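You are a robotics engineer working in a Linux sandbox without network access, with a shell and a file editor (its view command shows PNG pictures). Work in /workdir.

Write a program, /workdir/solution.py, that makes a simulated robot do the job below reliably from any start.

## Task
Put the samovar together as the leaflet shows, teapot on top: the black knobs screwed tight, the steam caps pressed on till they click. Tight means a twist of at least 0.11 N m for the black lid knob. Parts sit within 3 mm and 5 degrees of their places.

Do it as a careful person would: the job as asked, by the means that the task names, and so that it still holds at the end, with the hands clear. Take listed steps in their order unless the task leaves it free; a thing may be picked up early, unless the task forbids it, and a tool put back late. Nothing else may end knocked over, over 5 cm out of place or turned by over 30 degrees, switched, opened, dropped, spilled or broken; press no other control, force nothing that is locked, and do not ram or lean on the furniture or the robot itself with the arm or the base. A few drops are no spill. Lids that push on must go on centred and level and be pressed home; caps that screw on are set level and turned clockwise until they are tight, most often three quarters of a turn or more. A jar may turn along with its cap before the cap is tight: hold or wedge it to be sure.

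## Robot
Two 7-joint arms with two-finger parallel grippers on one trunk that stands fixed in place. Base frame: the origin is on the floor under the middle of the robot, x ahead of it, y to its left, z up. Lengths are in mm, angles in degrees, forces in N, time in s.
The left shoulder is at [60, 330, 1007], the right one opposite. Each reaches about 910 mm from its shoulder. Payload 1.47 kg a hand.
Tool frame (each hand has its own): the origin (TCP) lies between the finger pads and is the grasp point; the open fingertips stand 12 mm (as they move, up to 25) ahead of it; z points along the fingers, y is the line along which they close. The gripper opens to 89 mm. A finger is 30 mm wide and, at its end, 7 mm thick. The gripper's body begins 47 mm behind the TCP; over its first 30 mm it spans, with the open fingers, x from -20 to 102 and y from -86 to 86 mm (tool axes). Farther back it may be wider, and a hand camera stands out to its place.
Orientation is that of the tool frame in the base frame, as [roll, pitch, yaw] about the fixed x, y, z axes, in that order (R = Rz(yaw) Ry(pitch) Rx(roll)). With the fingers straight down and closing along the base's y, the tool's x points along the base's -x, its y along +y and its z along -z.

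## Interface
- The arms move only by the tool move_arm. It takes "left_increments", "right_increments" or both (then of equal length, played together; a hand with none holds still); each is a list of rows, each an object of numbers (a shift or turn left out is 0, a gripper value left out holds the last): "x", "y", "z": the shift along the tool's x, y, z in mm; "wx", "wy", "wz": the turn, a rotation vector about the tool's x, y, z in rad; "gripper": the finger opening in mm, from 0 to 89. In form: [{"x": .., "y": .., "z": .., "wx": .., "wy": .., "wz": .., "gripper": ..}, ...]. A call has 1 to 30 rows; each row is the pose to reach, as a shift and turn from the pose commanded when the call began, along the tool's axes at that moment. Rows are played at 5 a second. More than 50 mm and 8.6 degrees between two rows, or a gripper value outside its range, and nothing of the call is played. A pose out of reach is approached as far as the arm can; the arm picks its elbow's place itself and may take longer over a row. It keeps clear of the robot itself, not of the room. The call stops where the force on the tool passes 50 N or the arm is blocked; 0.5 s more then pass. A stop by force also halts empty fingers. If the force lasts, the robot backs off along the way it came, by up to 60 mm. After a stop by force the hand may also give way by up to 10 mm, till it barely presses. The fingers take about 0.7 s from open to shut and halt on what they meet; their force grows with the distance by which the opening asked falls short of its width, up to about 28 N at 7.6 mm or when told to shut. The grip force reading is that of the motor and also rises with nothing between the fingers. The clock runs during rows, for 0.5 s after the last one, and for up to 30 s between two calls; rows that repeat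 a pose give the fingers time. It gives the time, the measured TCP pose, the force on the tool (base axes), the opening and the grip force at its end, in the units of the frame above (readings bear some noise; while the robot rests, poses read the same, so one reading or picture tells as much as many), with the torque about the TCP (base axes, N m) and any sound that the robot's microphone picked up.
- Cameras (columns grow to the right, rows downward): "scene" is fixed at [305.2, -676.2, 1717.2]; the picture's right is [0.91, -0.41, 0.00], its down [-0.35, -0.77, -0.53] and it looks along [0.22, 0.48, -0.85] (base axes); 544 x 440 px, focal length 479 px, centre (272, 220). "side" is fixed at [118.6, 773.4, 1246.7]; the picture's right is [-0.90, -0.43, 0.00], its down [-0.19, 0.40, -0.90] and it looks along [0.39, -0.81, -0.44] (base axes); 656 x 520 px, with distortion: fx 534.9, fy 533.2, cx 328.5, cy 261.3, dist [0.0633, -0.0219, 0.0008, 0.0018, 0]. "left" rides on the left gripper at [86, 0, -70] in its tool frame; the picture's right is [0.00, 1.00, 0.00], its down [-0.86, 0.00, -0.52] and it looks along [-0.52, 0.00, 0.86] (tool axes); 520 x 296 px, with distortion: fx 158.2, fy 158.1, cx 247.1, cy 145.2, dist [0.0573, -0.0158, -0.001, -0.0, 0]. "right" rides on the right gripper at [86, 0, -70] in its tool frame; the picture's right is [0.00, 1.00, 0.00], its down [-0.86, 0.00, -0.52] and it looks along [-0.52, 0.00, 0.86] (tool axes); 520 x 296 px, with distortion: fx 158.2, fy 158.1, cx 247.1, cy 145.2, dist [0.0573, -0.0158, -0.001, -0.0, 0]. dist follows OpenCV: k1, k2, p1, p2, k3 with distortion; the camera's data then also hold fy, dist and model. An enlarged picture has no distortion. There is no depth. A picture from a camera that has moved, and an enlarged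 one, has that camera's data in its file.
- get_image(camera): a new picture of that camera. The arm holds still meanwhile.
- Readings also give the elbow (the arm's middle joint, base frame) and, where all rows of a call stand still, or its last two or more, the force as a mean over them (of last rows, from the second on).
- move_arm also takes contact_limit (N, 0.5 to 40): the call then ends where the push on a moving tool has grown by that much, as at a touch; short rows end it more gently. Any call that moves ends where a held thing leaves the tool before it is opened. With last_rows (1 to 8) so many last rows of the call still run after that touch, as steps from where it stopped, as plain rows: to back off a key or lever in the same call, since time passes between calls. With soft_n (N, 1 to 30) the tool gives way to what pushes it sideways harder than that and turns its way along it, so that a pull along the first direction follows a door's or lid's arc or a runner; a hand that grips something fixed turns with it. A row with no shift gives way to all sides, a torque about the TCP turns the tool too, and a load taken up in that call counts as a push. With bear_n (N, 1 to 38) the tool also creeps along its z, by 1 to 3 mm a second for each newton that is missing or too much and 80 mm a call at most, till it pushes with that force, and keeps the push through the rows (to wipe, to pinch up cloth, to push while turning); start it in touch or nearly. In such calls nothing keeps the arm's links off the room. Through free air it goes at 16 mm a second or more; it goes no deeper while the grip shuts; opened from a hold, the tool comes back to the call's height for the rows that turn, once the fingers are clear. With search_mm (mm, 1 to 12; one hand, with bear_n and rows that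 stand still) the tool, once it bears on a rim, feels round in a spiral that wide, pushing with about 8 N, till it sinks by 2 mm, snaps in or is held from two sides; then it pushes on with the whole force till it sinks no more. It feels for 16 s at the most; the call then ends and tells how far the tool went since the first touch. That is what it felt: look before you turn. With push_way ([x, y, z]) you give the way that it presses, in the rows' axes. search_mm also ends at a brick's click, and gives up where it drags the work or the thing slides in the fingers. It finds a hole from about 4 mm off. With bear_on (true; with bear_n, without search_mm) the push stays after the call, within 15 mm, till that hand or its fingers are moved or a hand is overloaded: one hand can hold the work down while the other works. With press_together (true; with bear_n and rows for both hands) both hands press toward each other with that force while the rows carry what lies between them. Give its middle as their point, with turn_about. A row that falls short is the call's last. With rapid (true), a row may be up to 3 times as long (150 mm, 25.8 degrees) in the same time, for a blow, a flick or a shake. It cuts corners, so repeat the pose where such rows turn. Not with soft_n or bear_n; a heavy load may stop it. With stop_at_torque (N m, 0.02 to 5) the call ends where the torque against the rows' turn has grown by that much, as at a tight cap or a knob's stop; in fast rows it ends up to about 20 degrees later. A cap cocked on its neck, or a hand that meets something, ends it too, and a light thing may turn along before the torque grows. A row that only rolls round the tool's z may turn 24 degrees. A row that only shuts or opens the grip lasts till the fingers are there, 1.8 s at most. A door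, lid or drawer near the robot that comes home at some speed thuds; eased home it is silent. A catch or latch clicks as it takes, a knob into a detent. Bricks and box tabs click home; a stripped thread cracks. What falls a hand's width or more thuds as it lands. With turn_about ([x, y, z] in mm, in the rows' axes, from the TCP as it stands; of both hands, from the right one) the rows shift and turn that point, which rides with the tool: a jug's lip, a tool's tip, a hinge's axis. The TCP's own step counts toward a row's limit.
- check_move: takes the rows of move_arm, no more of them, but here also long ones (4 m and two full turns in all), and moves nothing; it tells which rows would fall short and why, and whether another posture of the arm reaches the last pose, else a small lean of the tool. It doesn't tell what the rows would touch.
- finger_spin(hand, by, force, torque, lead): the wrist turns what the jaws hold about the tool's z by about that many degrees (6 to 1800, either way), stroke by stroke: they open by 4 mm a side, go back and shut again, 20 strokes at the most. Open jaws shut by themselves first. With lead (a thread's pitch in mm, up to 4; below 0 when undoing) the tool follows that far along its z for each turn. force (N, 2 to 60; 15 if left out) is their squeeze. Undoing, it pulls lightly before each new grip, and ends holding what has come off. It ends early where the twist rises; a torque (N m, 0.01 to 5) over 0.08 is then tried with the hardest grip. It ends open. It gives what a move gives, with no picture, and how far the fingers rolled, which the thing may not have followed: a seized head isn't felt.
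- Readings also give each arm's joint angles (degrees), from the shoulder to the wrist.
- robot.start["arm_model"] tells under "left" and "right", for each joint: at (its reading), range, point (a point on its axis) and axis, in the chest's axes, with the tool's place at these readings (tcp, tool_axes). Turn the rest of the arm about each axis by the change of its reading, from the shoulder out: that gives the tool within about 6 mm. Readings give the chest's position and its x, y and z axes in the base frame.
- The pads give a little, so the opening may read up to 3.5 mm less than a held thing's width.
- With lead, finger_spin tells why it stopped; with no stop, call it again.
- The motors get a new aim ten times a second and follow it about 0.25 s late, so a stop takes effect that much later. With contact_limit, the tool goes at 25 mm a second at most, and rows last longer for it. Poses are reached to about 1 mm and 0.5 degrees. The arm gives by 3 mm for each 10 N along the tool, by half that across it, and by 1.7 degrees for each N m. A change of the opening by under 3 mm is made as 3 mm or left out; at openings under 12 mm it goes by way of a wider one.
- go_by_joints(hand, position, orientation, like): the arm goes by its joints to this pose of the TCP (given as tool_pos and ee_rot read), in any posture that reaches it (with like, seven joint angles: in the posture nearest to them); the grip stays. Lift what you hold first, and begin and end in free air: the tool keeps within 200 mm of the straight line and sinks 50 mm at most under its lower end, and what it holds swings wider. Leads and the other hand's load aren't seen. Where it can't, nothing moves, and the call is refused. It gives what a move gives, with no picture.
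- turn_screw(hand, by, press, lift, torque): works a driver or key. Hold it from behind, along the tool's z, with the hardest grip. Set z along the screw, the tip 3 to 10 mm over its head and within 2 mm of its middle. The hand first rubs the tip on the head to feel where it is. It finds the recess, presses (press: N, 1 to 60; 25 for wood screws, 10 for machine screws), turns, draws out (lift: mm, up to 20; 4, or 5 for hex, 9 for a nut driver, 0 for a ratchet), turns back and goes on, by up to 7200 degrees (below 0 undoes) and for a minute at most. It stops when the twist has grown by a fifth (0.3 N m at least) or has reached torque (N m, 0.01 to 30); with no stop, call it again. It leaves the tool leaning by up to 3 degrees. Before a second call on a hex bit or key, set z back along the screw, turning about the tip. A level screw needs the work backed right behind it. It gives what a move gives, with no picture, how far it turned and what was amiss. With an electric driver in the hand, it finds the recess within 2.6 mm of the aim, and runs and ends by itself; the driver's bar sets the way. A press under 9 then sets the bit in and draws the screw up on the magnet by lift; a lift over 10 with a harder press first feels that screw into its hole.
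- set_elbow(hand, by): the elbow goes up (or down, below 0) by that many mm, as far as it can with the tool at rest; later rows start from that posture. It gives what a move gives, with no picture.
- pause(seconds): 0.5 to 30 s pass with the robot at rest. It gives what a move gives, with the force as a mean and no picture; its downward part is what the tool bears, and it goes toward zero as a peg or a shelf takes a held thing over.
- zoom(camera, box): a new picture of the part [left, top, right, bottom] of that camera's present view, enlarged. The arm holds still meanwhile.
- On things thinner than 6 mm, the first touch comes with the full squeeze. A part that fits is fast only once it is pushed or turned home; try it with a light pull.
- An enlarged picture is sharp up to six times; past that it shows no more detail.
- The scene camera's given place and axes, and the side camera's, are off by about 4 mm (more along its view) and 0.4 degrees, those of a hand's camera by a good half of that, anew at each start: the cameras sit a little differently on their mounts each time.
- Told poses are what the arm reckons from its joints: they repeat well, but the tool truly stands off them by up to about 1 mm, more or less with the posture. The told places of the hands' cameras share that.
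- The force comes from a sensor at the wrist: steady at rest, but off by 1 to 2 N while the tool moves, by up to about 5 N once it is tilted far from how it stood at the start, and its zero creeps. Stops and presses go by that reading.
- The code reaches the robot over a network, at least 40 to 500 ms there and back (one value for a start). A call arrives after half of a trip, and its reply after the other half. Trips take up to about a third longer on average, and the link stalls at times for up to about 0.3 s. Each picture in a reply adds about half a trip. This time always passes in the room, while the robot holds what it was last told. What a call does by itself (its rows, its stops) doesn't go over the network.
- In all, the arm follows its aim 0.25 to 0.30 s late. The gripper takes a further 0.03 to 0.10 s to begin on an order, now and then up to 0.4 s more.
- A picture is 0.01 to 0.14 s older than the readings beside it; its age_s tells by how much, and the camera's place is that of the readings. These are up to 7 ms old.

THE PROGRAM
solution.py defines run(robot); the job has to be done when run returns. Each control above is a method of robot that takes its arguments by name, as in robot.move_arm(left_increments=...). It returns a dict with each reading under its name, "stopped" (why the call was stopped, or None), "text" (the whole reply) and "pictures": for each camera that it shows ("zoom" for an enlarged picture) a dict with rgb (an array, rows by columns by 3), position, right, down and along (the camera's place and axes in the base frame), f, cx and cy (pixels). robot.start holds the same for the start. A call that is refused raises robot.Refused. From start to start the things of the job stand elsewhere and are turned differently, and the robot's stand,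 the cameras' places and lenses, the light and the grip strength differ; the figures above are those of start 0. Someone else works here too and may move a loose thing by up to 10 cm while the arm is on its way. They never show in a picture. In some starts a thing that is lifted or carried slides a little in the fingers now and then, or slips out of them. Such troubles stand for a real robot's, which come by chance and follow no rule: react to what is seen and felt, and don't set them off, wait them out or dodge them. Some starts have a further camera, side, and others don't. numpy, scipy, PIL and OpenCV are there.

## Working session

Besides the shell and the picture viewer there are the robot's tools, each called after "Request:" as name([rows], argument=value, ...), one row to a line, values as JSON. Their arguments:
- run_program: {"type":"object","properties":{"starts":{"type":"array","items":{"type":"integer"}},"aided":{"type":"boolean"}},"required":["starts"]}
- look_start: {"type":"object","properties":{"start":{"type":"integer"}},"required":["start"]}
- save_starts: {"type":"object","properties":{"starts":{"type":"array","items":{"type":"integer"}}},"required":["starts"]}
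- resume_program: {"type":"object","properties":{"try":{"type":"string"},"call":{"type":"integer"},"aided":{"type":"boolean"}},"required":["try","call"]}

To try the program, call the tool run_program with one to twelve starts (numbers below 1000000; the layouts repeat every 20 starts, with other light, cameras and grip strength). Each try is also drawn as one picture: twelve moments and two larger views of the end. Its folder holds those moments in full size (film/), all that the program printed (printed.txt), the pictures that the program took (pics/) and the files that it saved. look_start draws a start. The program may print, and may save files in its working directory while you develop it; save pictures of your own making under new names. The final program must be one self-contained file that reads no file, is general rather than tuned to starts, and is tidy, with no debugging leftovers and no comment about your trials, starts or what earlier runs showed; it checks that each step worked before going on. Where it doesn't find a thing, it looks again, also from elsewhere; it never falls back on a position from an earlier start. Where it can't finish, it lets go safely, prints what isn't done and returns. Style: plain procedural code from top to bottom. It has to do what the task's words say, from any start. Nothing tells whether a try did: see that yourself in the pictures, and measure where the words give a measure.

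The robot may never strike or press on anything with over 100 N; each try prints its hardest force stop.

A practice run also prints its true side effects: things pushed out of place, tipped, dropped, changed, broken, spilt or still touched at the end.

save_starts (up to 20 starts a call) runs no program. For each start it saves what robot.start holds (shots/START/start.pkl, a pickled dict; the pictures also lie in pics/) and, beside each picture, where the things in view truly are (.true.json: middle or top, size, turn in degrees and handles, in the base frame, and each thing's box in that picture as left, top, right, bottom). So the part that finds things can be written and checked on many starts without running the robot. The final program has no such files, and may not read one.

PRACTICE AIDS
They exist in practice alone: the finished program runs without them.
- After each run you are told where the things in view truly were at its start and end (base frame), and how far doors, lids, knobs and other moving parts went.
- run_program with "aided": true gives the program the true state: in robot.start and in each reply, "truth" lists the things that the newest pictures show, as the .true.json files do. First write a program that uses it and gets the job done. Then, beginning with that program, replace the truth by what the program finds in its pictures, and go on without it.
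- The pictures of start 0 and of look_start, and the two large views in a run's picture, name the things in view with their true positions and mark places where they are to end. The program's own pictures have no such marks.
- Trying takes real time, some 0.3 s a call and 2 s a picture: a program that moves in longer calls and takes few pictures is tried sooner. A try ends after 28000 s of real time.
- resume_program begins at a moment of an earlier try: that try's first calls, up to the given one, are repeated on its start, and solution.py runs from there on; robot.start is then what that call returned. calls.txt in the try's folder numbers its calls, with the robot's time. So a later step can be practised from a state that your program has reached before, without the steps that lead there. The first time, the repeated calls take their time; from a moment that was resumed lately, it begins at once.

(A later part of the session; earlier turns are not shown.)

Request:
run_program(starts=[180,181,182,183,184,185,186,187,188,189,190,191])

```text
start 180: the program ran to its end; ended at 1255 s after 674 calls; force stops 0; side effects: none; picture: runs/045_start180/film.png
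truly, at the start (base frame, mm): ash pan middle [677.0, -276.0, 749.0], turned 72.0 degrees; samovar tap plug middle [504.0, 86.0, 769.0], turned 126.0 degrees; copper fire tube middle [814.0, 159.0, 812.0], turned 115.0 degrees; charcoal basket middle [776.0, 19.0, 796.0], turned -9.0 degrees; brass samovar lid middle [647.0, 170.0, 755.0], turned -104.0 degrees; brass teapot crown middle [586.0, 333.0, 765.0], turned -65.0 degrees; green teapot middle [503.0, -442.0, 771.0], turned -6.0 degrees; tea strainer middle [537.0, -336.0, 762.0], turned -159.0 degrees; green teapot lid middle [562.0, -548.0, 755.0], turned 47.0 degrees; black lid knob middle [423.0, -130.0, 753.0], turned -43.0 degrees; black lid knob middle [478.0, 157.0, 753.0], turned -10.0 degrees; copper steam cap middle [456.0, 403.0, 748.0], turned 154.0 degrees; copper steam cap middle [460.0, 338.0, 748.0], turned -59.0 degrees; brass samovar boiler middle [608.0, -60.0, 827.0], turned -90.0 degrees
truly, at the end (base frame, mm): ash pan middle [645.0, -95.0, 762.0], turned -90.0 degrees; samovar tap plug middle [537.0, -60.0, 845.0], turned 89.0 degrees; copper fire tube middle [645.0, -60.0, 882.0], turned 70.0 degrees; charcoal basket middle [645.0, -60.0, 911.0], turned -41.0 degrees; brass samovar lid middle [646.0, -60.0, 923.0], turned -89.0 degrees; brass teapot crown middle [646.0, -60.0, 963.0], turned -156.0 degrees; green teapot middle [646.0, -60.0, 1005.0], turned -90.0 degrees; tea strainer middle [645.0, -60.0, 1025.0], turned -136.0 degrees; green teapot lid middle [646.0, -60.0, 1055.0], turned 22.0 degrees; black lid knob middle [645.0, -12.0, 933.0], turned -30.0 degrees; black lid knob middle [646.0, -108.0, 933.0], turned -21.0 degrees; copper steam cap middle [694.0, -59.0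, 927.0], turned 72.0 degrees; copper steam cap middle [598.0, -61.0, 927.0], turned 125.0 degrees
Done: the samovar is put together.

start 181: the program ran to its end; ended at 1312 s after 741 calls; force stops 0; side effects: none; picture: runs/045_start181/film.png
truly, at the start (base frame, mm): ash pan middle [585.0, -435.0, 749.0], turned 107.0 degrees; samovar tap plug middle [666.0, -87.0, 769.0], turned 86.0 degrees; copper fire tube middle [708.0, 126.0, 812.0], turned -171.0 degrees; charcoal basket middle [453.0, 340.0, 796.0], turned 76.0 degrees; brass samovar lid middle [467.0, 156.0, 755.0], turned 74.0 degrees; brass teapot crown middle [648.0, 386.0, 765.0], turned -127.0 degrees; green teapot middle [466.0, -313.0, 771.0], turned -102.0 degrees; tea strainer middle [361.0, -502.0, 762.0], turned 40.0 degrees; green teapot lid middle [327.0, -327.0, 755.0], turned -152.0 degrees; black lid knob middle [397.0, -201.0, 753.0], turned 180.0 degrees; black lid knob middle [368.0, 24.0, 753.0], turned -179.0 degrees; copper steam cap middle [343.0, 209.0, 748.0], turned -80.0 degrees; copper steam cap middle [380.0, 291.0, 748.0], turned 68.0 degrees; brass samovar boiler middle [508.0, -60.0, 827.0], turned -90.0 degrees
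truly, at the end (base frame, mm): ash pan middle [545.0, -94.0, 762.0], turned -90.0 degrees; samovar tap plug middle [437.0, -60.0, 845.0], turned -89.0 degrees; copper fire tube middle [545.0, -59.0, 883.0], turned 123.0 degrees; charcoal basket middle [545.0, -59.0, 911.0], turned 28.0 degrees; brass samovar lid middle [544.0, -59.0, 923.0], turned 91.0 degrees; brass teapot crown middle [544.0, -59.0, 963.0], turned -175.0 degrees; green teapot middle [545.0, -58.0, 1005.0], turned -89.0 degrees; tea strainer middle [545.0, -58.0, 1025.0], turned -76.0 degrees; green teapot lid middle [545.0, -59.0, 1055.0], turned 114.0 degrees; black lid knob middle [543.0, -11.0, 933.0], turned -76.0 degrees; black lid knob middle [545.0, -107.0, 933.0], turned 72.0 degrees; copper steam cap middle [496.0, -60.0, 927.0], turned 119.0 degrees; copper steam cap middle [592.0, -58.0, 927.0], turned -164.0 degrees
Trouble with the tea strainer: stopped in row 6 (right hand): the held thing left the tool
Done: the samovar is put together.

start 182: the program ran to its end; ended at 1361 s after 781 calls; force stops 0; side effects: none; picture: runs/045_start182/film.png
truly, at the start (base frame, mm): ash pan middle [510.0, -173.0, 749.0], turned -81.0 degrees; samovar tap plug middle [444.0, -397.0, 769.0], turned -26.0 degrees; copper fire tube middle [313.0, 331.0, 812.0], turned -76.0 degrees; charcoal basket middle [681.0, 127.0, 796.0], turned 132.0 degrees; brass samovar lid middle [507.0, 252.0, 755.0], turned 17.0 degrees; brass teapot crown middle [488.0, 516.0, 765.0], turned -90.0 degrees; green teapot middle [337.0, -267.0, 771.0], turned 0.0 degrees; tea strainer middle [500.0, -328.0, 762.0], turned -82.0 degrees; green teapot lid middle [282.0, -32.0,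 755.0], turned -87.0 degrees; black lid knob middle [283.0, 188.0, 753.0], turned -175.0 degrees; black lid knob middle [356.0, 434.0, 753.0], turned 7.0 degrees; copper steam cap middle [395.0, 234.0, 748.0], turned 43.0 degrees; copper steam cap middle [664.0, 315.0, 748.0], turned 50.0 degrees; brass samovar boiler middle [458.0, 40.0, 827.0], turned -90.0 degrees
truly, at the end (base frame, mm): ash pan middle [495.0, 6.0, 762.0], turned -90.0 degrees; samovar tap plug middle [387.0, 40.0, 845.0], turned -90.0 degrees; copper fire tube middle [495.0, 41.0, 882.0], turned -64.0 degrees; charcoal basket middle [496.0, 41.0, 911.0], turned 144.0 degrees; brass samovar lid middle [495.0, 41.0, 923.0], turned -89.0 degrees; brass teapot crown middle [495.0, 41.0, 963.0], turned 125.0 degrees; green teapot middle [496.0, 41.0, 1005.0], turned -89.0 degrees; tea strainer middle [495.0, 41.0, 1025.0], turned -89.0 degrees; green teapot lid middle [495.0, 41.0, 1055.0], turned -45.0 degrees; black lid knob middle [496.0, -7.0, 933.0], turned 139.0 degrees; black lid knob middle [494.0, 89.0, 933.0], turned 87.0 degrees; copper steam cap middle [543.0, 42.0, 927.0], turned 41.0 degrees; copper steam cap middle [447.0, 39.0, 927.0], turned -151.0 degrees; foil-wrapped kebab middle [285.0, -850.0, 755.0], turned -6.0 degrees
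Trouble with the ash pan: stopped in row 3 (right hand): the held thing left the tool
Trouble with the tea strainer: it is not where it was
Done: the samovar is put together.

start 183: the program ran to its end; ended at 1100 s after 628 calls; force stops 0; side effects: none; picture: runs/045_start183/film.png
truly, at the start (base frame, mm): ash pan middle [480.0, -336.0, 749.0], turned 170.0 degrees; samovar tap plug middle [502.0, -451.0, 769.0], turned 29.0 degrees; copper fire tube middle [525.0, 389.0, 812.0], turned -17.0 degrees; charcoal basket middle [669.0, 133.0, 796.0], turned 70.0 degrees; brass samovar lid middle [356.0, 197.0, 755.0], turned -88.0 degrees; brass teapot crown middle [622.0, 289.0, 765.0], turned 11.0 degrees; green teapot middle [306.0, -420.0, 771.0], turned 40.0 degrees; tea strainer middle [440.0, -520.0, 762.0], turned -7.0 degrees; green teapot lid middle [299.0, -101.0, 755.0], turned -2.0 degrees; black lid knob middle [664.0, 64.0, 753.0], turned -133.0 degrees; black lid knob middle [573.0, 194.0, 753.0], turned 113.0 degrees; copper steam cap middle [601.0, 365.0, 748.0], turned -99.0 degrees; copper steam cap middle [272.0, 35.0, 748.0], turned 14.0 degrees; samovar leaflet middle [694.0, -390.0, 873.0], turned -90.0 degrees; brass samovar boiler middle [458.0, -60.0, 827.0], turned -90.0 degrees
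truly, at the end (base frame, mm): ash pan middle [495.0, -95.0, 762.0], turned -90.0 degrees; samovar tap plug middle [387.0, -60.0, 845.0], turned -92.0 degrees; copper fire tube middle [495.0, -60.0, 882.0], turned -14.0 degrees; charcoal basket middle [495.0, -59.0, 911.0], turned 32.0 degrees; brass samovar lid middle [495.0, -60.0, 923.0], turned -90.0 degrees; brass teapot crown middle [495.0, -59.0, 963.0], turned -124.0 degrees; green teapot middle [495.0, -59.0, 1005.0], turned -89.0 degrees; tea strainer middle [495.0, -60.0, 1025.0], turned 77.0 degrees; green teapot lid middle [495.0, -60.0, 1055.0], turned -155.0 degrees; black lid knob middle [494.0, -108.0, 933.0], turned 149.0 degrees; black lid knob middle [495.0, -12.0, 933.0], turned -179.0 degrees; copper steam cap middle [543.0, -60.0, 927.0], turned 148.0 degrees; copper steam cap middle [447.0, -60.0, 927.0], turned -163.0 degrees
Done: the samovar is put together.

start 184: the program ran to its end; ended at 1213 s after 655 calls; force stops 0; side effects: none; picture: runs/045_start184/film.png
truly, at the start (base frame, mm): ash pan middle [549.0, -111.0, 749.0], turned -62.0 degrees; samovar tap plug middle [317.0, 36.0, 769.0], turned 50.0 degrees; copper fire tube middle [604.0, 305.0, 812.0], turned -66.0 degrees; charcoal basket middle [604.0, 226.0, 796.0], turned 1.0 degrees; brass samovar lid middle [395.0, 288.0, 755.0], turned 93.0 degrees; brass teapot crown middle [486.0, 505.0, 765.0], turned -2.0 degrees; green teapot middle [502.0, -341.0, 771.0], turned -153.0 degrees; tea strainer middle [328.0, -178.0, 762.0], turned 160.0 degrees; green teapot lid middle [689.0, 116.0, 755.0], turned -114.0 degrees; black lid knob middle [573.0, 405.0, 753.0], turned 10.0 degrees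; black lid knob middle [297.0, -82.0, 753.0], turned -18.0 degrees; copper steam cap middle [326.0, 434.0, 748.0], turned 135.0 degrees; copper steam cap middle [341.0, 145.0, 748.0], turned 19.0 degrees; brass samovar boiler middle [508.0, 90.0, 827.0], turned -90.0 degrees
truly, at the end (base frame, mm): ash pan middle [545.0, 55.0, 762.0], turned -90.0 degrees; samovar tap plug middle [437.0, 90.0, 845.0], turned 89.0 degrees; copper fire tube middle [545.0, 91.0, 882.0], turned -61.0 degrees; charcoal basket middle [545.0, 91.0, 911.0], turned -17.0 degrees; brass samovar lid middle [546.0, 90.0, 923.0], turned 91.0 degrees; brass teapot crown middle [546.0, 91.0, 963.0], turned -5.0 degrees; green teapot middle [545.0, 92.0, 1005.0], turned -89.0 degrees; tea strainer middle [545.0, 91.0, 1025.0], turned 157.0 degrees; green teapot lid middle [546.0, 91.0, 1055.0], turned -60.0 degrees; black lid knob middle [546.0, 42.0, 933.0], turned -68.0 degrees; black lid knob middle [545.0, 138.0, 933.0], turned 60.0 degrees; copper steam cap middle [498.0, 90.0, 927.0], turned -71.0 degrees; copper steam cap middle [594.0, 91.0, 927.0], turned 16.0 degrees; foil-wrapped kebab middle [335.0, -800.0, 755.0], turned -6.0 degrees
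Trouble with the teapot lid: it is not where it was
Done: the samovar is put together.

start 185: the program ran to its end; ended at 1332 s after 688 calls; force stops 0; side effects: none; picture: runs/045_start185/film.png
truly, at the start (base frame, mm): ash pan middle [560.0, -260.0, 749.0], turned -96.0 degrees; samovar tap plug middle [356.0, 137.0, 769.0], turned 40.0 degrees; copper fire tube middle [546.0, 332.0, 812.0], turned -97.0 degrees; charcoal basket middle [350.0, 330.0, 796.0], turned -82.0 degrees; brass samovar lid middle [507.0, 205.0, 755.0], turned -115.0 degrees; brass teapot crown middle [524.0, 500.0, 765.0], turned -177.0 degrees; green teapot middle [411.0, -321.0, 771.0], turned -87.0 degrees; tea strainer middle [541.0, -391.0, 762.0], turned -65.0 degrees; green teapot lid middle [320.0, -284.0, 755.0], turned 0.0 degrees; black lid knob middle [362.0, -66.0, 753.0], turned -2.0 degrees; black lid knob middle [425.0, 410.0, 753.0], turned -79.0 degrees; copper steam cap middle [313.0, 278.0, 748.0], turned 54.0 degrees; copper steam cap middle [304.0, 385.0, 748.0], turned 11.0 degrees; brass samovar boiler middle [508.0, -10.0, 827.0], turned -90.0 degrees; samovar leaflet middle [722.0, -341.0, 873.0], turned -87.0 degrees
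truly, at the end (base frame, mm): ash pan middle [545.0, -45.0, 762.0], turned -90.0 degrees; samovar tap plug middle [437.0, -10.0, 845.0], turned -92.0 degrees; copper fire tube middle [546.0, -10.0, 883.0], turned -157.0 degrees; charcoal basket middle [546.0, -9.0, 911.0], turned 114.0 degrees; brass samovar lid middle [546.0, -10.0, 923.0], turned 91.0 degrees; brass teapot crown middle [546.0, -10.0, 963.0], turned 71.0 degrees; green teapot middle [547.0, -9.0, 1005.0], turned -89.0 degrees; tea strainer middle [546.0, -10.0, 1025.0], turned -58.0 degrees; green teapot lid middle [546.0, -9.0, 1055.0], turned 154.0 degrees; black lid knob middle [547.0, -58.0, 933.0], turned -156.0 degrees; black lid knob middle [546.0, 38.0, 933.0], turned 28.0 degrees; copper steam cap middle [594.0, -9.0, 927.0], turned -167.0 degrees; copper steam cap middle [498.0, -10.0, 927.0], turned 172.0 degrees; foil-wrapped kebab middle [335.0, -900.0, 755.0], turned -6.0 degrees
Done: the samovar is put together.

start 186: the program ran to its end; ended at 1222 s after 672 calls; force stops 0; side effects: none; picture: runs/045_start186/film.png
truly, at the start (base frame, mm): ash pan middle [580.0, -233.0, 749.0], turned -89.0 degrees; samovar tap plug middle [508.0, -128.0, 769.0], turned 96.0 degrees; copper fire tube middle [653.0, 217.0, 812.0], turned 113.0 degrees; charcoal basket middle [467.0, 344.0, 796.0], turned 100.0 degrees; brass samovar lid middle [490.0, 224.0, 755.0], turned 1.0 degrees; brass teapot crown middle [591.0, 374.0, 765.0], turned -38.0 degrees; green teapot middle [448.0, -283.0, 771.0], turned 120.0 degrees; tea strainer middle [519.0, -426.0, 762.0], turned 135.0 degrees; green teapot lid middle [347.0, 123.0, 755.0], turned -109.0 degrees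; black lid knob middle [378.0, 505.0, 753.0], turned 90.0 degrees; black lid knob middle [471.0, 419.0, 753.0], turned 72.0 degrees; copper steam cap middle [430.0, 455.0, 748.0], turned -94.0 degrees; copper steam cap middle [564.0, 506.0, 748.0], turned -102.0 degrees; brass samovar boiler middle [508.0, 40.0, 827.0], turned -90.0 degrees
truly, at the end (base frame, mm): ash pan middle [545.0, 6.0, 762.0], turned -90.0 degrees; samovar tap plug middle [437.0, 40.0, 845.0], turned -89.0 degrees; copper fire tube middle [546.0, 41.0, 882.0], turned 122.0 degrees; charcoal basket middle [546.0, 41.0, 911.0], turned 94.0 degrees; brass samovar lid middle [546.0, 40.0, 923.0], turned -89.0 degrees; brass teapot crown middle [546.0, 40.0, 963.0], turned -29.0 degrees; green teapot middle [546.0, 41.0, 1005.0], turned -89.0 degrees; tea strainer middle [546.0, 40.0, 1025.0], turned 173.0 degrees; green teapot lid middle [546.0, 40.0, 1055.0], turned 138.0 degrees; black lid knob middle [546.0, -8.0, 933.0], turned 3.0 degrees; black lid knob middle [545.0, 88.0, 933.0], turned 174.0 degrees; copper steam cap middle [594.0, 41.0, 927.0], turned -94.0 degrees; copper steam cap middle [498.0, 40.0, 927.0], turned 97.0 degrees; foil-wrapped kebab middle [335.0, -850.0, 755.0], turned -6.0 degrees
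Done: the samovar is put together.

start 187: the program ran to its end; ended at 1295 s after 681 calls; force stops 0; side effects: none; picture: runs/045_start187/film.png
truly, at the start (base frame, mm): ash pan middle [421.0, -353.0, 749.0], turned 92.0 degrees; samovar tap plug middle [345.0, -197.0, 769.0], turned 115.0 degrees; copper fire tube middle [629.0, 64.0, 812.0], turned -144.0 degrees; charcoal basket middle [522.0, 168.0, 796.0], turned 101.0 degrees; brass samovar lid middle [276.0, 212.0, 755.0], turned 158.0 degrees; brass teapot crown middle [396.0, 379.0, 765.0], turned -37.0 degrees; green teapot middle [303.0, -376.0, 771.0], turned 94.0 degrees; tea strainer middle [239.0, -235.0, 762.0], turned 58.0 degrees; green teapot lid middle [476.0, -174.0, 755.0], turned 87.0 degrees; black lid knob middle [401.0, 149.0, 753.0], turned 145.0 degrees; black lid knob middle [219.0, -43.0, 753.0], turned 101.0 degrees; copper steam cap middle [212.0, 357.0, 748.0], turned -174.0 degrees; copper steam cap middle [306.0, 325.0, 748.0], turned 111.0 degrees; brass samovar boiler middle [408.0, -10.0, 827.0], turned -90.0 degrees; samovar leaflet middle [639.0, -339.0, 873.0], turned -91.0 degrees
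truly, at the end (base frame, mm): ash pan middle [445.0, -44.0, 762.0], turned -90.0 degrees; samovar tap plug middle [337.0, -10.0, 845.0], turned -90.0 degrees; copper fire tube middle [445.0, -9.0, 883.0], turned -142.0 degrees; charcoal basket middle [446.0, -9.0, 911.0], turned 103.0 degrees; brass samovar lid middle [446.0, -9.0, 923.0], turned -89.0 degrees; brass teapot crown middle [446.0, -9.0, 963.0], turned -32.0 degrees; green teapot middle [447.0, -9.0, 1005.0], turned -89.0 degrees; tea strainer middle [446.0, -10.0, 1025.0], turned -117.0 degrees; green teapot lid middle [446.0, -9.0, 1055.0], turned 97.0 degrees; black lid knob middle [445.0, 39.0, 933.0], turned 179.0 degrees; black lid knob middle [447.0, -57.0, 933.0], turned -37.0 degrees; copper steam cap middle [398.0, -10.0, 927.0], turned -28.0 degrees; copper steam cap middle [494.0, -9.0, 927.0], turned -126.0 degrees; foil-wrapped kebab middle [235.0, -900.0, 755.0], turned -6.0 degrees
Done: the samovar is put together.

start 188: the program ran to its end; ended at 1472 s after 796 calls; force stops 0; side effects: none; picture: runs/045_start188/film.png
truly, at the start (base frame, mm): ash pan middle [571.0, -236.0, 749.0], turned -87.0 degrees; samovar tap plug middle [307.0, -52.0, 769.0], turned 48.0 degrees; copper fire tube middle [528.0, 425.0, 812.0], turned -60.0 degrees; charcoal basket middle [766.0, 243.0, 796.0], turned -88.0 degrees; brass samovar lid middle [466.0, 198.0, 755.0], turned 153.0 degrees; brass teapot crown middle [412.0, 416.0, 765.0], turned -125.0 degrees; green teapot middle [409.0, -371.0, 771.0], turned 8.0 degrees; tea strainer middle [561.0, -369.0, 762.0], turned -24.0 degrees; green teapot lid middle [417.0, -177.0, 755.0], turned -80.0 degrees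; black lid knob middle [427.0, -286.0, 753.0], turned -85.0 degrees; black lid knob middle [621.0, 251.0, 753.0], turned 123.0 degrees; copper steam cap middle [348.0, 312.0, 748.0], turned 26.0 degrees; copper steam cap middle [302.0, 337.0, 748.0], turned -34.0 degrees; brass samovar boiler middle [508.0, -10.0, 827.0], turned -90.0 degrees
truly, at the end (base frame, mm): ash pan middle [545.0, -45.0, 762.0], turned -90.0 degrees; samovar tap plug middle [437.0, -10.0, 845.0], turned -91.0 degrees; copper fire tube middle [546.0, -10.0, 883.0], turned -129.0 degrees; charcoal basket middle [546.0, -10.0, 911.0], turned -80.0 degrees; brass samovar lid middle [546.0, -10.0, 923.0], turned 91.0 degrees; brass teapot crown middle [546.0, -10.0, 963.0], turned 120.0 degrees; green teapot middle [546.0, -9.0, 1005.0], turned -89.0 degrees; tea strainer middle [546.0, -10.0, 1025.0], turned 3.0 degrees; green teapot lid middle [547.0, -10.0, 1055.0], turned -139.0 degrees; black lid knob middle [546.0, 38.0, 933.0], turned -82.0 degrees; black lid knob middle [547.0, -58.0, 933.0], turned 31.0 degrees; copper steam cap middle [594.0, -9.0, 927.0], turned -100.0 degrees; copper steam cap middle [498.0, -10.0, 927.0], turned 150.0 degrees; foil-wrapped kebab middle [335.0, -900.0, 755.0], turned -6.0 degrees
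Trouble with the charcoal basket: stopped in row 3 (left hand): the held thing left the tool
Trouble with the samovar lid: stopped in row 3 (right hand): the held thing left the tool
Done: the samovar is put together.

start 189: the program ran to its end; ended at 1554 s after 877 calls; force stops 0; side effects: none; picture: runs/045_start189/film.png
truly, at the start (base frame, mm): ash pan middle [376.0, -136.0, 749.0], turned 105.0 degrees; samovar tap plug middle [642.0, -379.0, 769.0], turned 168.0 degrees; copper fire tube middle [694.0, 168.0, 812.0], turned -66.0 degrees; charcoal basket middle [793.0, -11.0, 796.0], turned -149.0 degrees; brass samovar lid middle [454.0, 118.0, 755.0], turned -93.0 degrees; brass teapot crown middle [530.0, 358.0, 765.0], turned 175.0 degrees; green teapot middle [518.0, -351.0, 771.0], turned -134.0 degrees; tea strainer middle [607.0, -591.0, 762.0], turned 13.0 degrees; green teapot lid middle [383.0, -360.0, 755.0], turned -71.0 degrees; black lid knob middle [419.0, 271.0, 753.0], turned 169.0 degrees; black lid knob middle [756.0, -90.0, 753.0], turned -148.0 degrees; copper steam cap middle [552.0, 184.0, 748.0], turned 120.0 degrees; copper steam cap middle [652.0, 268.0, 748.0], turned -153.0 degrees; brass samovar boiler middle [558.0, -110.0, 827.0], turned -90.0 degrees
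truly, at the end (base frame, mm): ash pan middle [597.0, -141.0, 762.0], turned -90.0 degrees; samovar tap plug middle [489.0, -106.0, 845.0], turned 89.0 degrees; copper fire tube middle [596.0, -106.0, 883.0], turned -116.0 degrees; charcoal basket middle [596.0, -107.0, 911.0], turned 148.0 degrees; brass samovar lid middle [596.0, -106.0, 923.0], turned -91.0 degrees; brass teapot crown middle [596.0, -107.0, 963.0], turned 56.0 degrees; green teapot middle [596.0, -107.0, 1005.0], turned -89.0 degrees; tea strainer middle [596.0, -108.0, 1025.0], turned 26.0 degrees; green teapot lid middle [596.0, -108.0, 1055.0], turned 64.0 degrees; black lid knob middle [595.0, -154.0, 933.0], turned 153.0 degrees; black lid knob middle [596.0, -58.0, 933.0], turned 60.0 degrees; copper steam cap middle [644.0, -107.0, 927.0], turned 58.0 degrees; copper steam cap middle [548.0, -106.0, 927.0], turned 30.0 degrees
Trouble with the ash pan: the fingers did not close on it
Trouble with the ash pan: it does not slide home
Done: the samovar is put together.

start 190: the program ran to its end; ended at 1315 s after 649 calls; force stops 0; side effects: none; picture: runs/045_start190/film.png
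truly, at the start (base frame, mm): ash pan middle [498.0, -351.0, 749.0], turned -76.0 degrees; samovar tap plug middle [258.0, -134.0, 769.0], turned -92.0 degrees; copper fire tube middle [313.0, 287.0, 812.0], turned -29.0 degrees; charcoal basket middle [295.0, 146.0, 796.0], turned -86.0 degrees; brass samovar lid middle [420.0, 120.0, 755.0], turned -90.0 degrees; brass teapot crown middle [555.0, 344.0, 765.0], turned -156.0 degrees; green teapot middle [332.0, -417.0, 771.0], turned 27.0 degrees; tea strainer middle [508.0, -505.0, 762.0], turned 32.0 degrees; green teapot lid middle [423.0, -214.0, 755.0], turned 66.0 degrees; black lid knob middle [454.0, 220.0, 753.0], turned -111.0 degrees; black lid knob middle [576.0, 194.0, 753.0], turned 98.0 degrees; copper steam cap middle [323.0, 206.0, 748.0], turned -80.0 degrees; copper steam cap middle [317.0, 23.0, 748.0], turned 126.0 degrees; samovar leaflet middle [692.0, -277.0, 873.0], turned -91.0 degrees; brass samovar boiler middle [458.0, -60.0, 827.0], turned -90.0 degrees
truly, at the end (base frame, mm): ash pan middle [495.0, -95.0, 762.0], turned -90.0 degrees; samovar tap plug middle [387.0, -60.0, 845.0], turned -90.0 degrees; copper fire tube middle [495.0, -60.0, 883.0], turned -140.0 degrees; charcoal basket middle [494.0, -59.0, 911.0], turned 149.0 degrees; brass samovar lid middle [494.0, -60.0, 923.0], turned 91.0 degrees; brass teapot crown middle [494.0, -59.0, 963.0], turned 73.0 degrees; green teapot middle [494.0, -60.0, 1005.0], turned -89.0 degrees; tea strainer middle [494.0, -60.0, 1025.0], turned 128.0 degrees; green teapot lid middle [494.0, -60.0, 1055.0], turned 44.0 degrees; black lid knob middle [493.0, -12.0, 933.0], turned -19.0 degrees; black lid knob middle [495.0, -108.0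, 933.0], turned 10.0 degrees; copper steam cap middle [446.0, -61.0, 927.0], turned 123.0 degrees; copper steam cap middle [542.0, -59.0, 927.0], turned 119.0 degrees
Done: the samovar is put together.

start 191: the program ran to its end; ended at 1320 s after 624 calls; force stops 0; side effects: none; picture: runs/045_start191/film.png
truly, at the start (base frame, mm): ash pan middle [383.0, -258.0, 749.0], turned -124.0 degrees; samovar tap plug middle [254.0, -2.0, 769.0], turned 126.0 degrees; copper fire tube middle [422.0, 276.0, 812.0], turned -88.0 degrees; charcoal basket middle [212.0, 149.0, 796.0], turned -51.0 degrees; brass samovar lid middle [300.0, 409.0, 755.0], turned 115.0 degrees; brass teapot crown middle [623.0, 84.0, 765.0], turned -53.0 degrees; green teapot middle [355.0, -444.0, 771.0], turned -75.0 degrees; tea strainer middle [477.0, -526.0, 762.0], turned 0.0 degrees; green teapot lid middle [611.0, -105.0, 755.0], turned 141.0 degrees; black lid knob middle [322.0, 226.0, 753.0], turned -153.0 degrees; black lid knob middle [391.0, 199.0, 753.0], turned -54.0 degrees; copper steam cap middle [214.0, -152.0, 748.0], turned -51.0 degrees; copper steam cap middle [530.0, 130.0, 748.0], turned 77.0 degrees; brass samovar boiler middle [408.0, -60.0, 827.0], turned -90.0 degrees
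truly, at the end (base frame, mm): ash pan middle [445.0, -95.0, 762.0], turned -90.0 degrees; samovar tap plug middle [337.0, -60.0, 845.0], turned 89.0 degrees; copper fire tube middle [445.0, -60.0, 882.0], turned -78.0 degrees; charcoal basket middle [445.0, -60.0, 911.0], turned 62.0 degrees; brass samovar lid middle [445.0, -61.0, 923.0], turned -89.0 degrees; brass teapot crown middle [445.0, -61.0, 963.0], turned 147.0 degrees; green teapot middle [445.0, -61.0, 1005.0], turned -90.0 degrees; tea strainer middle [445.0, -60.0, 1025.0], turned 87.0 degrees; green teapot lid middle [445.0, -61.0, 1055.0], turned -158.0 degrees; black lid knob middle [444.0, -13.0, 933.0], turned -26.0 degrees; black lid knob middle [446.0, -109.0, 933.0], turned -116.0 degrees; copper steam cap middle [397.0, -62.0, 927.0], turned 151.0 degrees; copper steam cap middle [493.0, -60.0, 927.0], turned 71.0 degrees
Done: the samovar is put together.
```

View /workdir/runs/045_start189/film.png

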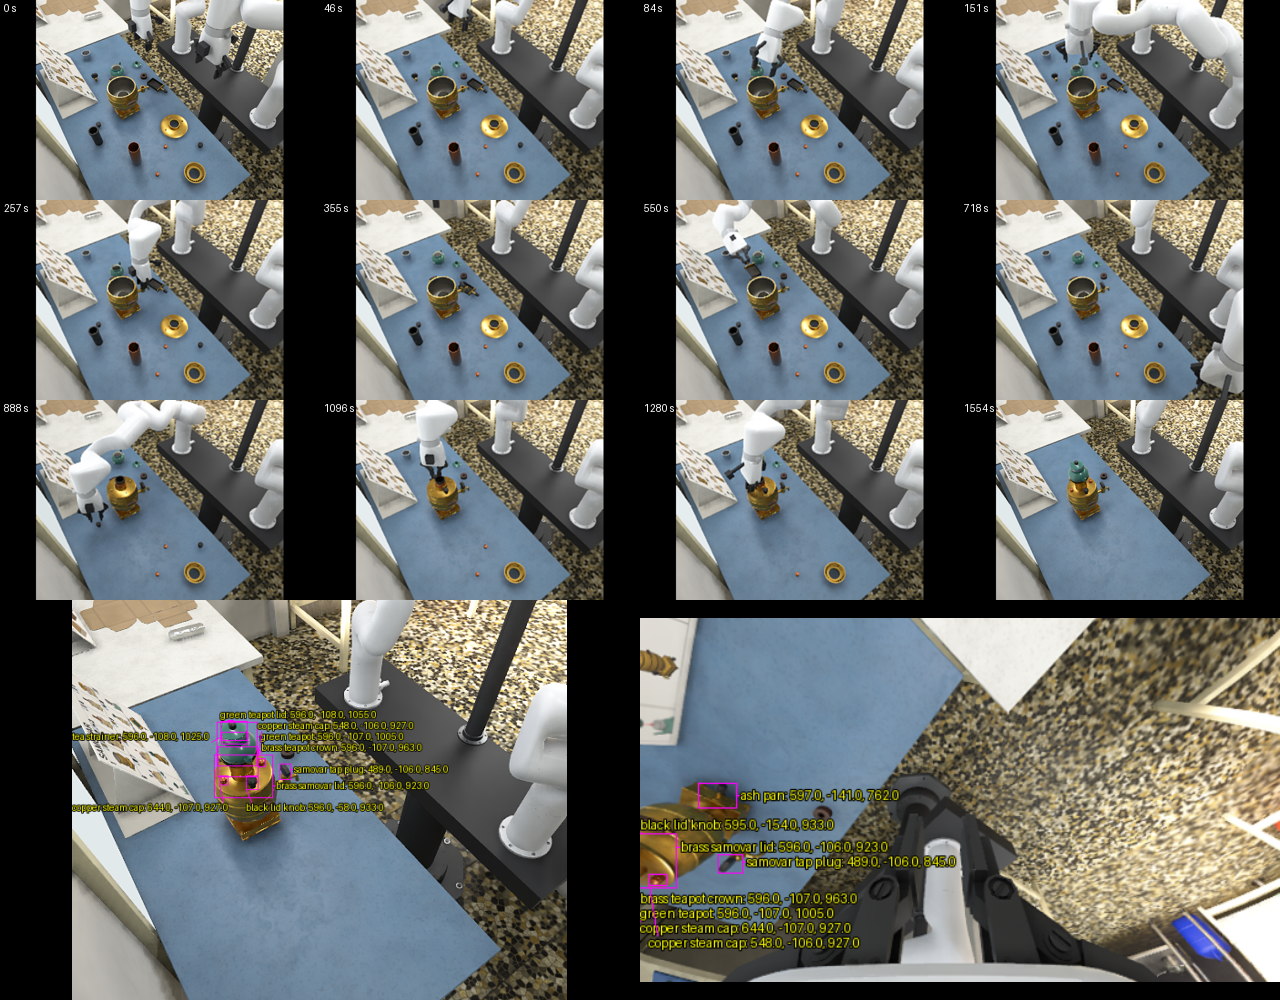

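```bash
cd /workdir; cp solution.py /tmp/final_045.py; ls runs/045_start189 | head; ls runs/045_start189/pics | wc -l; cat runs/045_start189/printed.txt; grep -n zoom runs/045_start189/calls.txt | sed -n 28,75p | tr '\n' ';' | cut -c1-1500
```

```text
calls.txt
film
film.png
pics
printed.txt
solution.py
314
Trouble with the ash pan: the fingers did not close on it
Trouble with the ash pan: it does not slide home
Done: the samovar is put together.
137:137 252.2 s zoom;144:144 260.7 s zoom;151:151 279.9 s zoom;156:156 286.2 s zoom;158:158 288.3 s zoom;171:171 312.8 s zoom;185:185 338.1 s zoom;188:188 341.8 s zoom;191:191 345.7 s zoom;194:194 349.1 s zoom;200:200 358.8 s zoom;203:203 362.8 s zoom;206:206 366.8 s zoom;209:209 370.7 s zoom;213:213 387.4 s zoom;217:217 393.3 s zoom;222:222 406.5 s zoom;227:227 413.0 s zoom;239:239 440.0 s zoom;240:240 440.7 s zoom;245:245 446.3 s zoom;249:249 450.6 s zoom;250:250 451.4 s zoom;255:255 457.1 s zoom;259:259 461.5 s zoom;260:260 462.3 s zoom;265:265 467.5 s zoom;269:269 471.5 s zoom;270:270 472.3 s zoom;275:275 477.8 s zoom;279:279 481.7 s zoom;280:280 482.5 s zoom;285:285 488.0 s zoom;289:289 492.0 s zoom;290:290 492.7 s zoom;295:295 498.1 s zoom;299:299 502.1 s zoom;300:300 502.9 s zoom;305:305 508.3 s zoom;309:309 512.3 s zoom;310:310 513.0 s zoom;315:315 518.5 s zoom;319:319 522.5 s zoom;320:320 523.2 s zoom;325:325 528.6 s zoom;329:329 532.6 s zoom;330:330 533.3 s zoom;335:335 538.7 s zoom;
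```

```bash
cd /workdir; ls runs/045_start189/pics/*.png | sed 's/.*\///' | sed -n 32,90p | tr '\n' ' '; grep -n zoom runs/045_start189/calls.txt | sed -n 76,110p | cut -d: -f2 | tr '\n' ';'
```

```text
166_zoom.png 174_zoom.png 182_zoom.png 188_zoom.png 190_zoom.png 204_zoom.png 220_zoom.png 223_zoom.png 226_zoom.png 229_zoom.png 236_zoom.png 239_zoom.png 242_zoom.png 245_zoom.png 250_zoom.png 254_zoom.png 260_zoom.png 265_zoom.png 278_zoom.png 279_zoom.png 285_zoom.png 289_zoom.png 290_zoom.png 295_zoom.png 299_zoom.png 300_zoom.png 306_zoom.png 310_zoom.png 311_zoom.png 316_zoom.png 320_zoom.png 321_zoom.png 326_zoom.png 330_zoom.png 332_zoom.png 337_zoom.png 341_zoom.png 342_zoom.png 347_zoom.png 351_zoom.png 352_zoom.png 358_zoom.png 362_zoom.png 363_zoom.png 368_zoom.png 372_zoom.png 373_zoom.png 378_zoom.png 393_zoom.png 411_zoom.png 414_zoom.png 417_zoom.png 420_zoom.png 427_zoom.png 430_zoom.png 433_zoom.png 436_zoom.png 444_zoom.png 449_zoom.png 349 566.5 s zoom;366 594.4 s zoom;369 598.0 s zoom;372 601.9 s zoom;375 605.6 s zoom;381 615.2 s zoom;384 619.1 s zoom;387 623.2 s zoom;390 626.9 s zoom;397 652.7 s zoom;402 659.2 s zoom;412 682.3 s zoom;413 683.0 s zoom;418 688.3 s zoom;422 692.3 s zoom;423 693.0 s zoom;429 702.7 s zoom;430 703.4 s zoom;433 706.0 s zoom;443 729.5 s zoom;448 736.8 s zoom;452 743.9 s zoom;453 744.5 s zoom;460 756.5 s zoom;474 794.5 s zoom;479 801.0 s zoom;483 807.5 s zoom;484 807.9 s zoom;491 819.6 s zoom;496 841.9 s zoom;501 849.0 s zoom;506 857.5 s zoom;508 859.4 s zoom;515 869.5 s zoom;522 888.4 s zoom;
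```

```bash
cd /workdir; python - <<'EOF'
from PIL import Image, ImageDraw
ns=[204,254,260,265,278,279,285,289,290,295,378,393,444,449]
import glob
al=sorted(int(p.split('/')[-1][:3]) for p in glob.glob('runs/045_start189/pics/*_zoom.png') if p.split('/')[-1][3]=='_')
i=al.index(449); ns+=al[i+1:i+7]
W,H=390,222
S=Image.new('RGB',(W*4,H*5))
for k,n in enumerate(ns):
    im=Image.open(f'runs/045_start189/pics/{n:03d}_zoom.png').convert('RGB').resize((W,H)); ImageDraw.Draw(im).text((4,4),str(n),fill='yellow'); S.paste(im,(k%4*W,k//4*H))
S.save('/tmp/p189.png')
EOF
```

```text
(no output)
```

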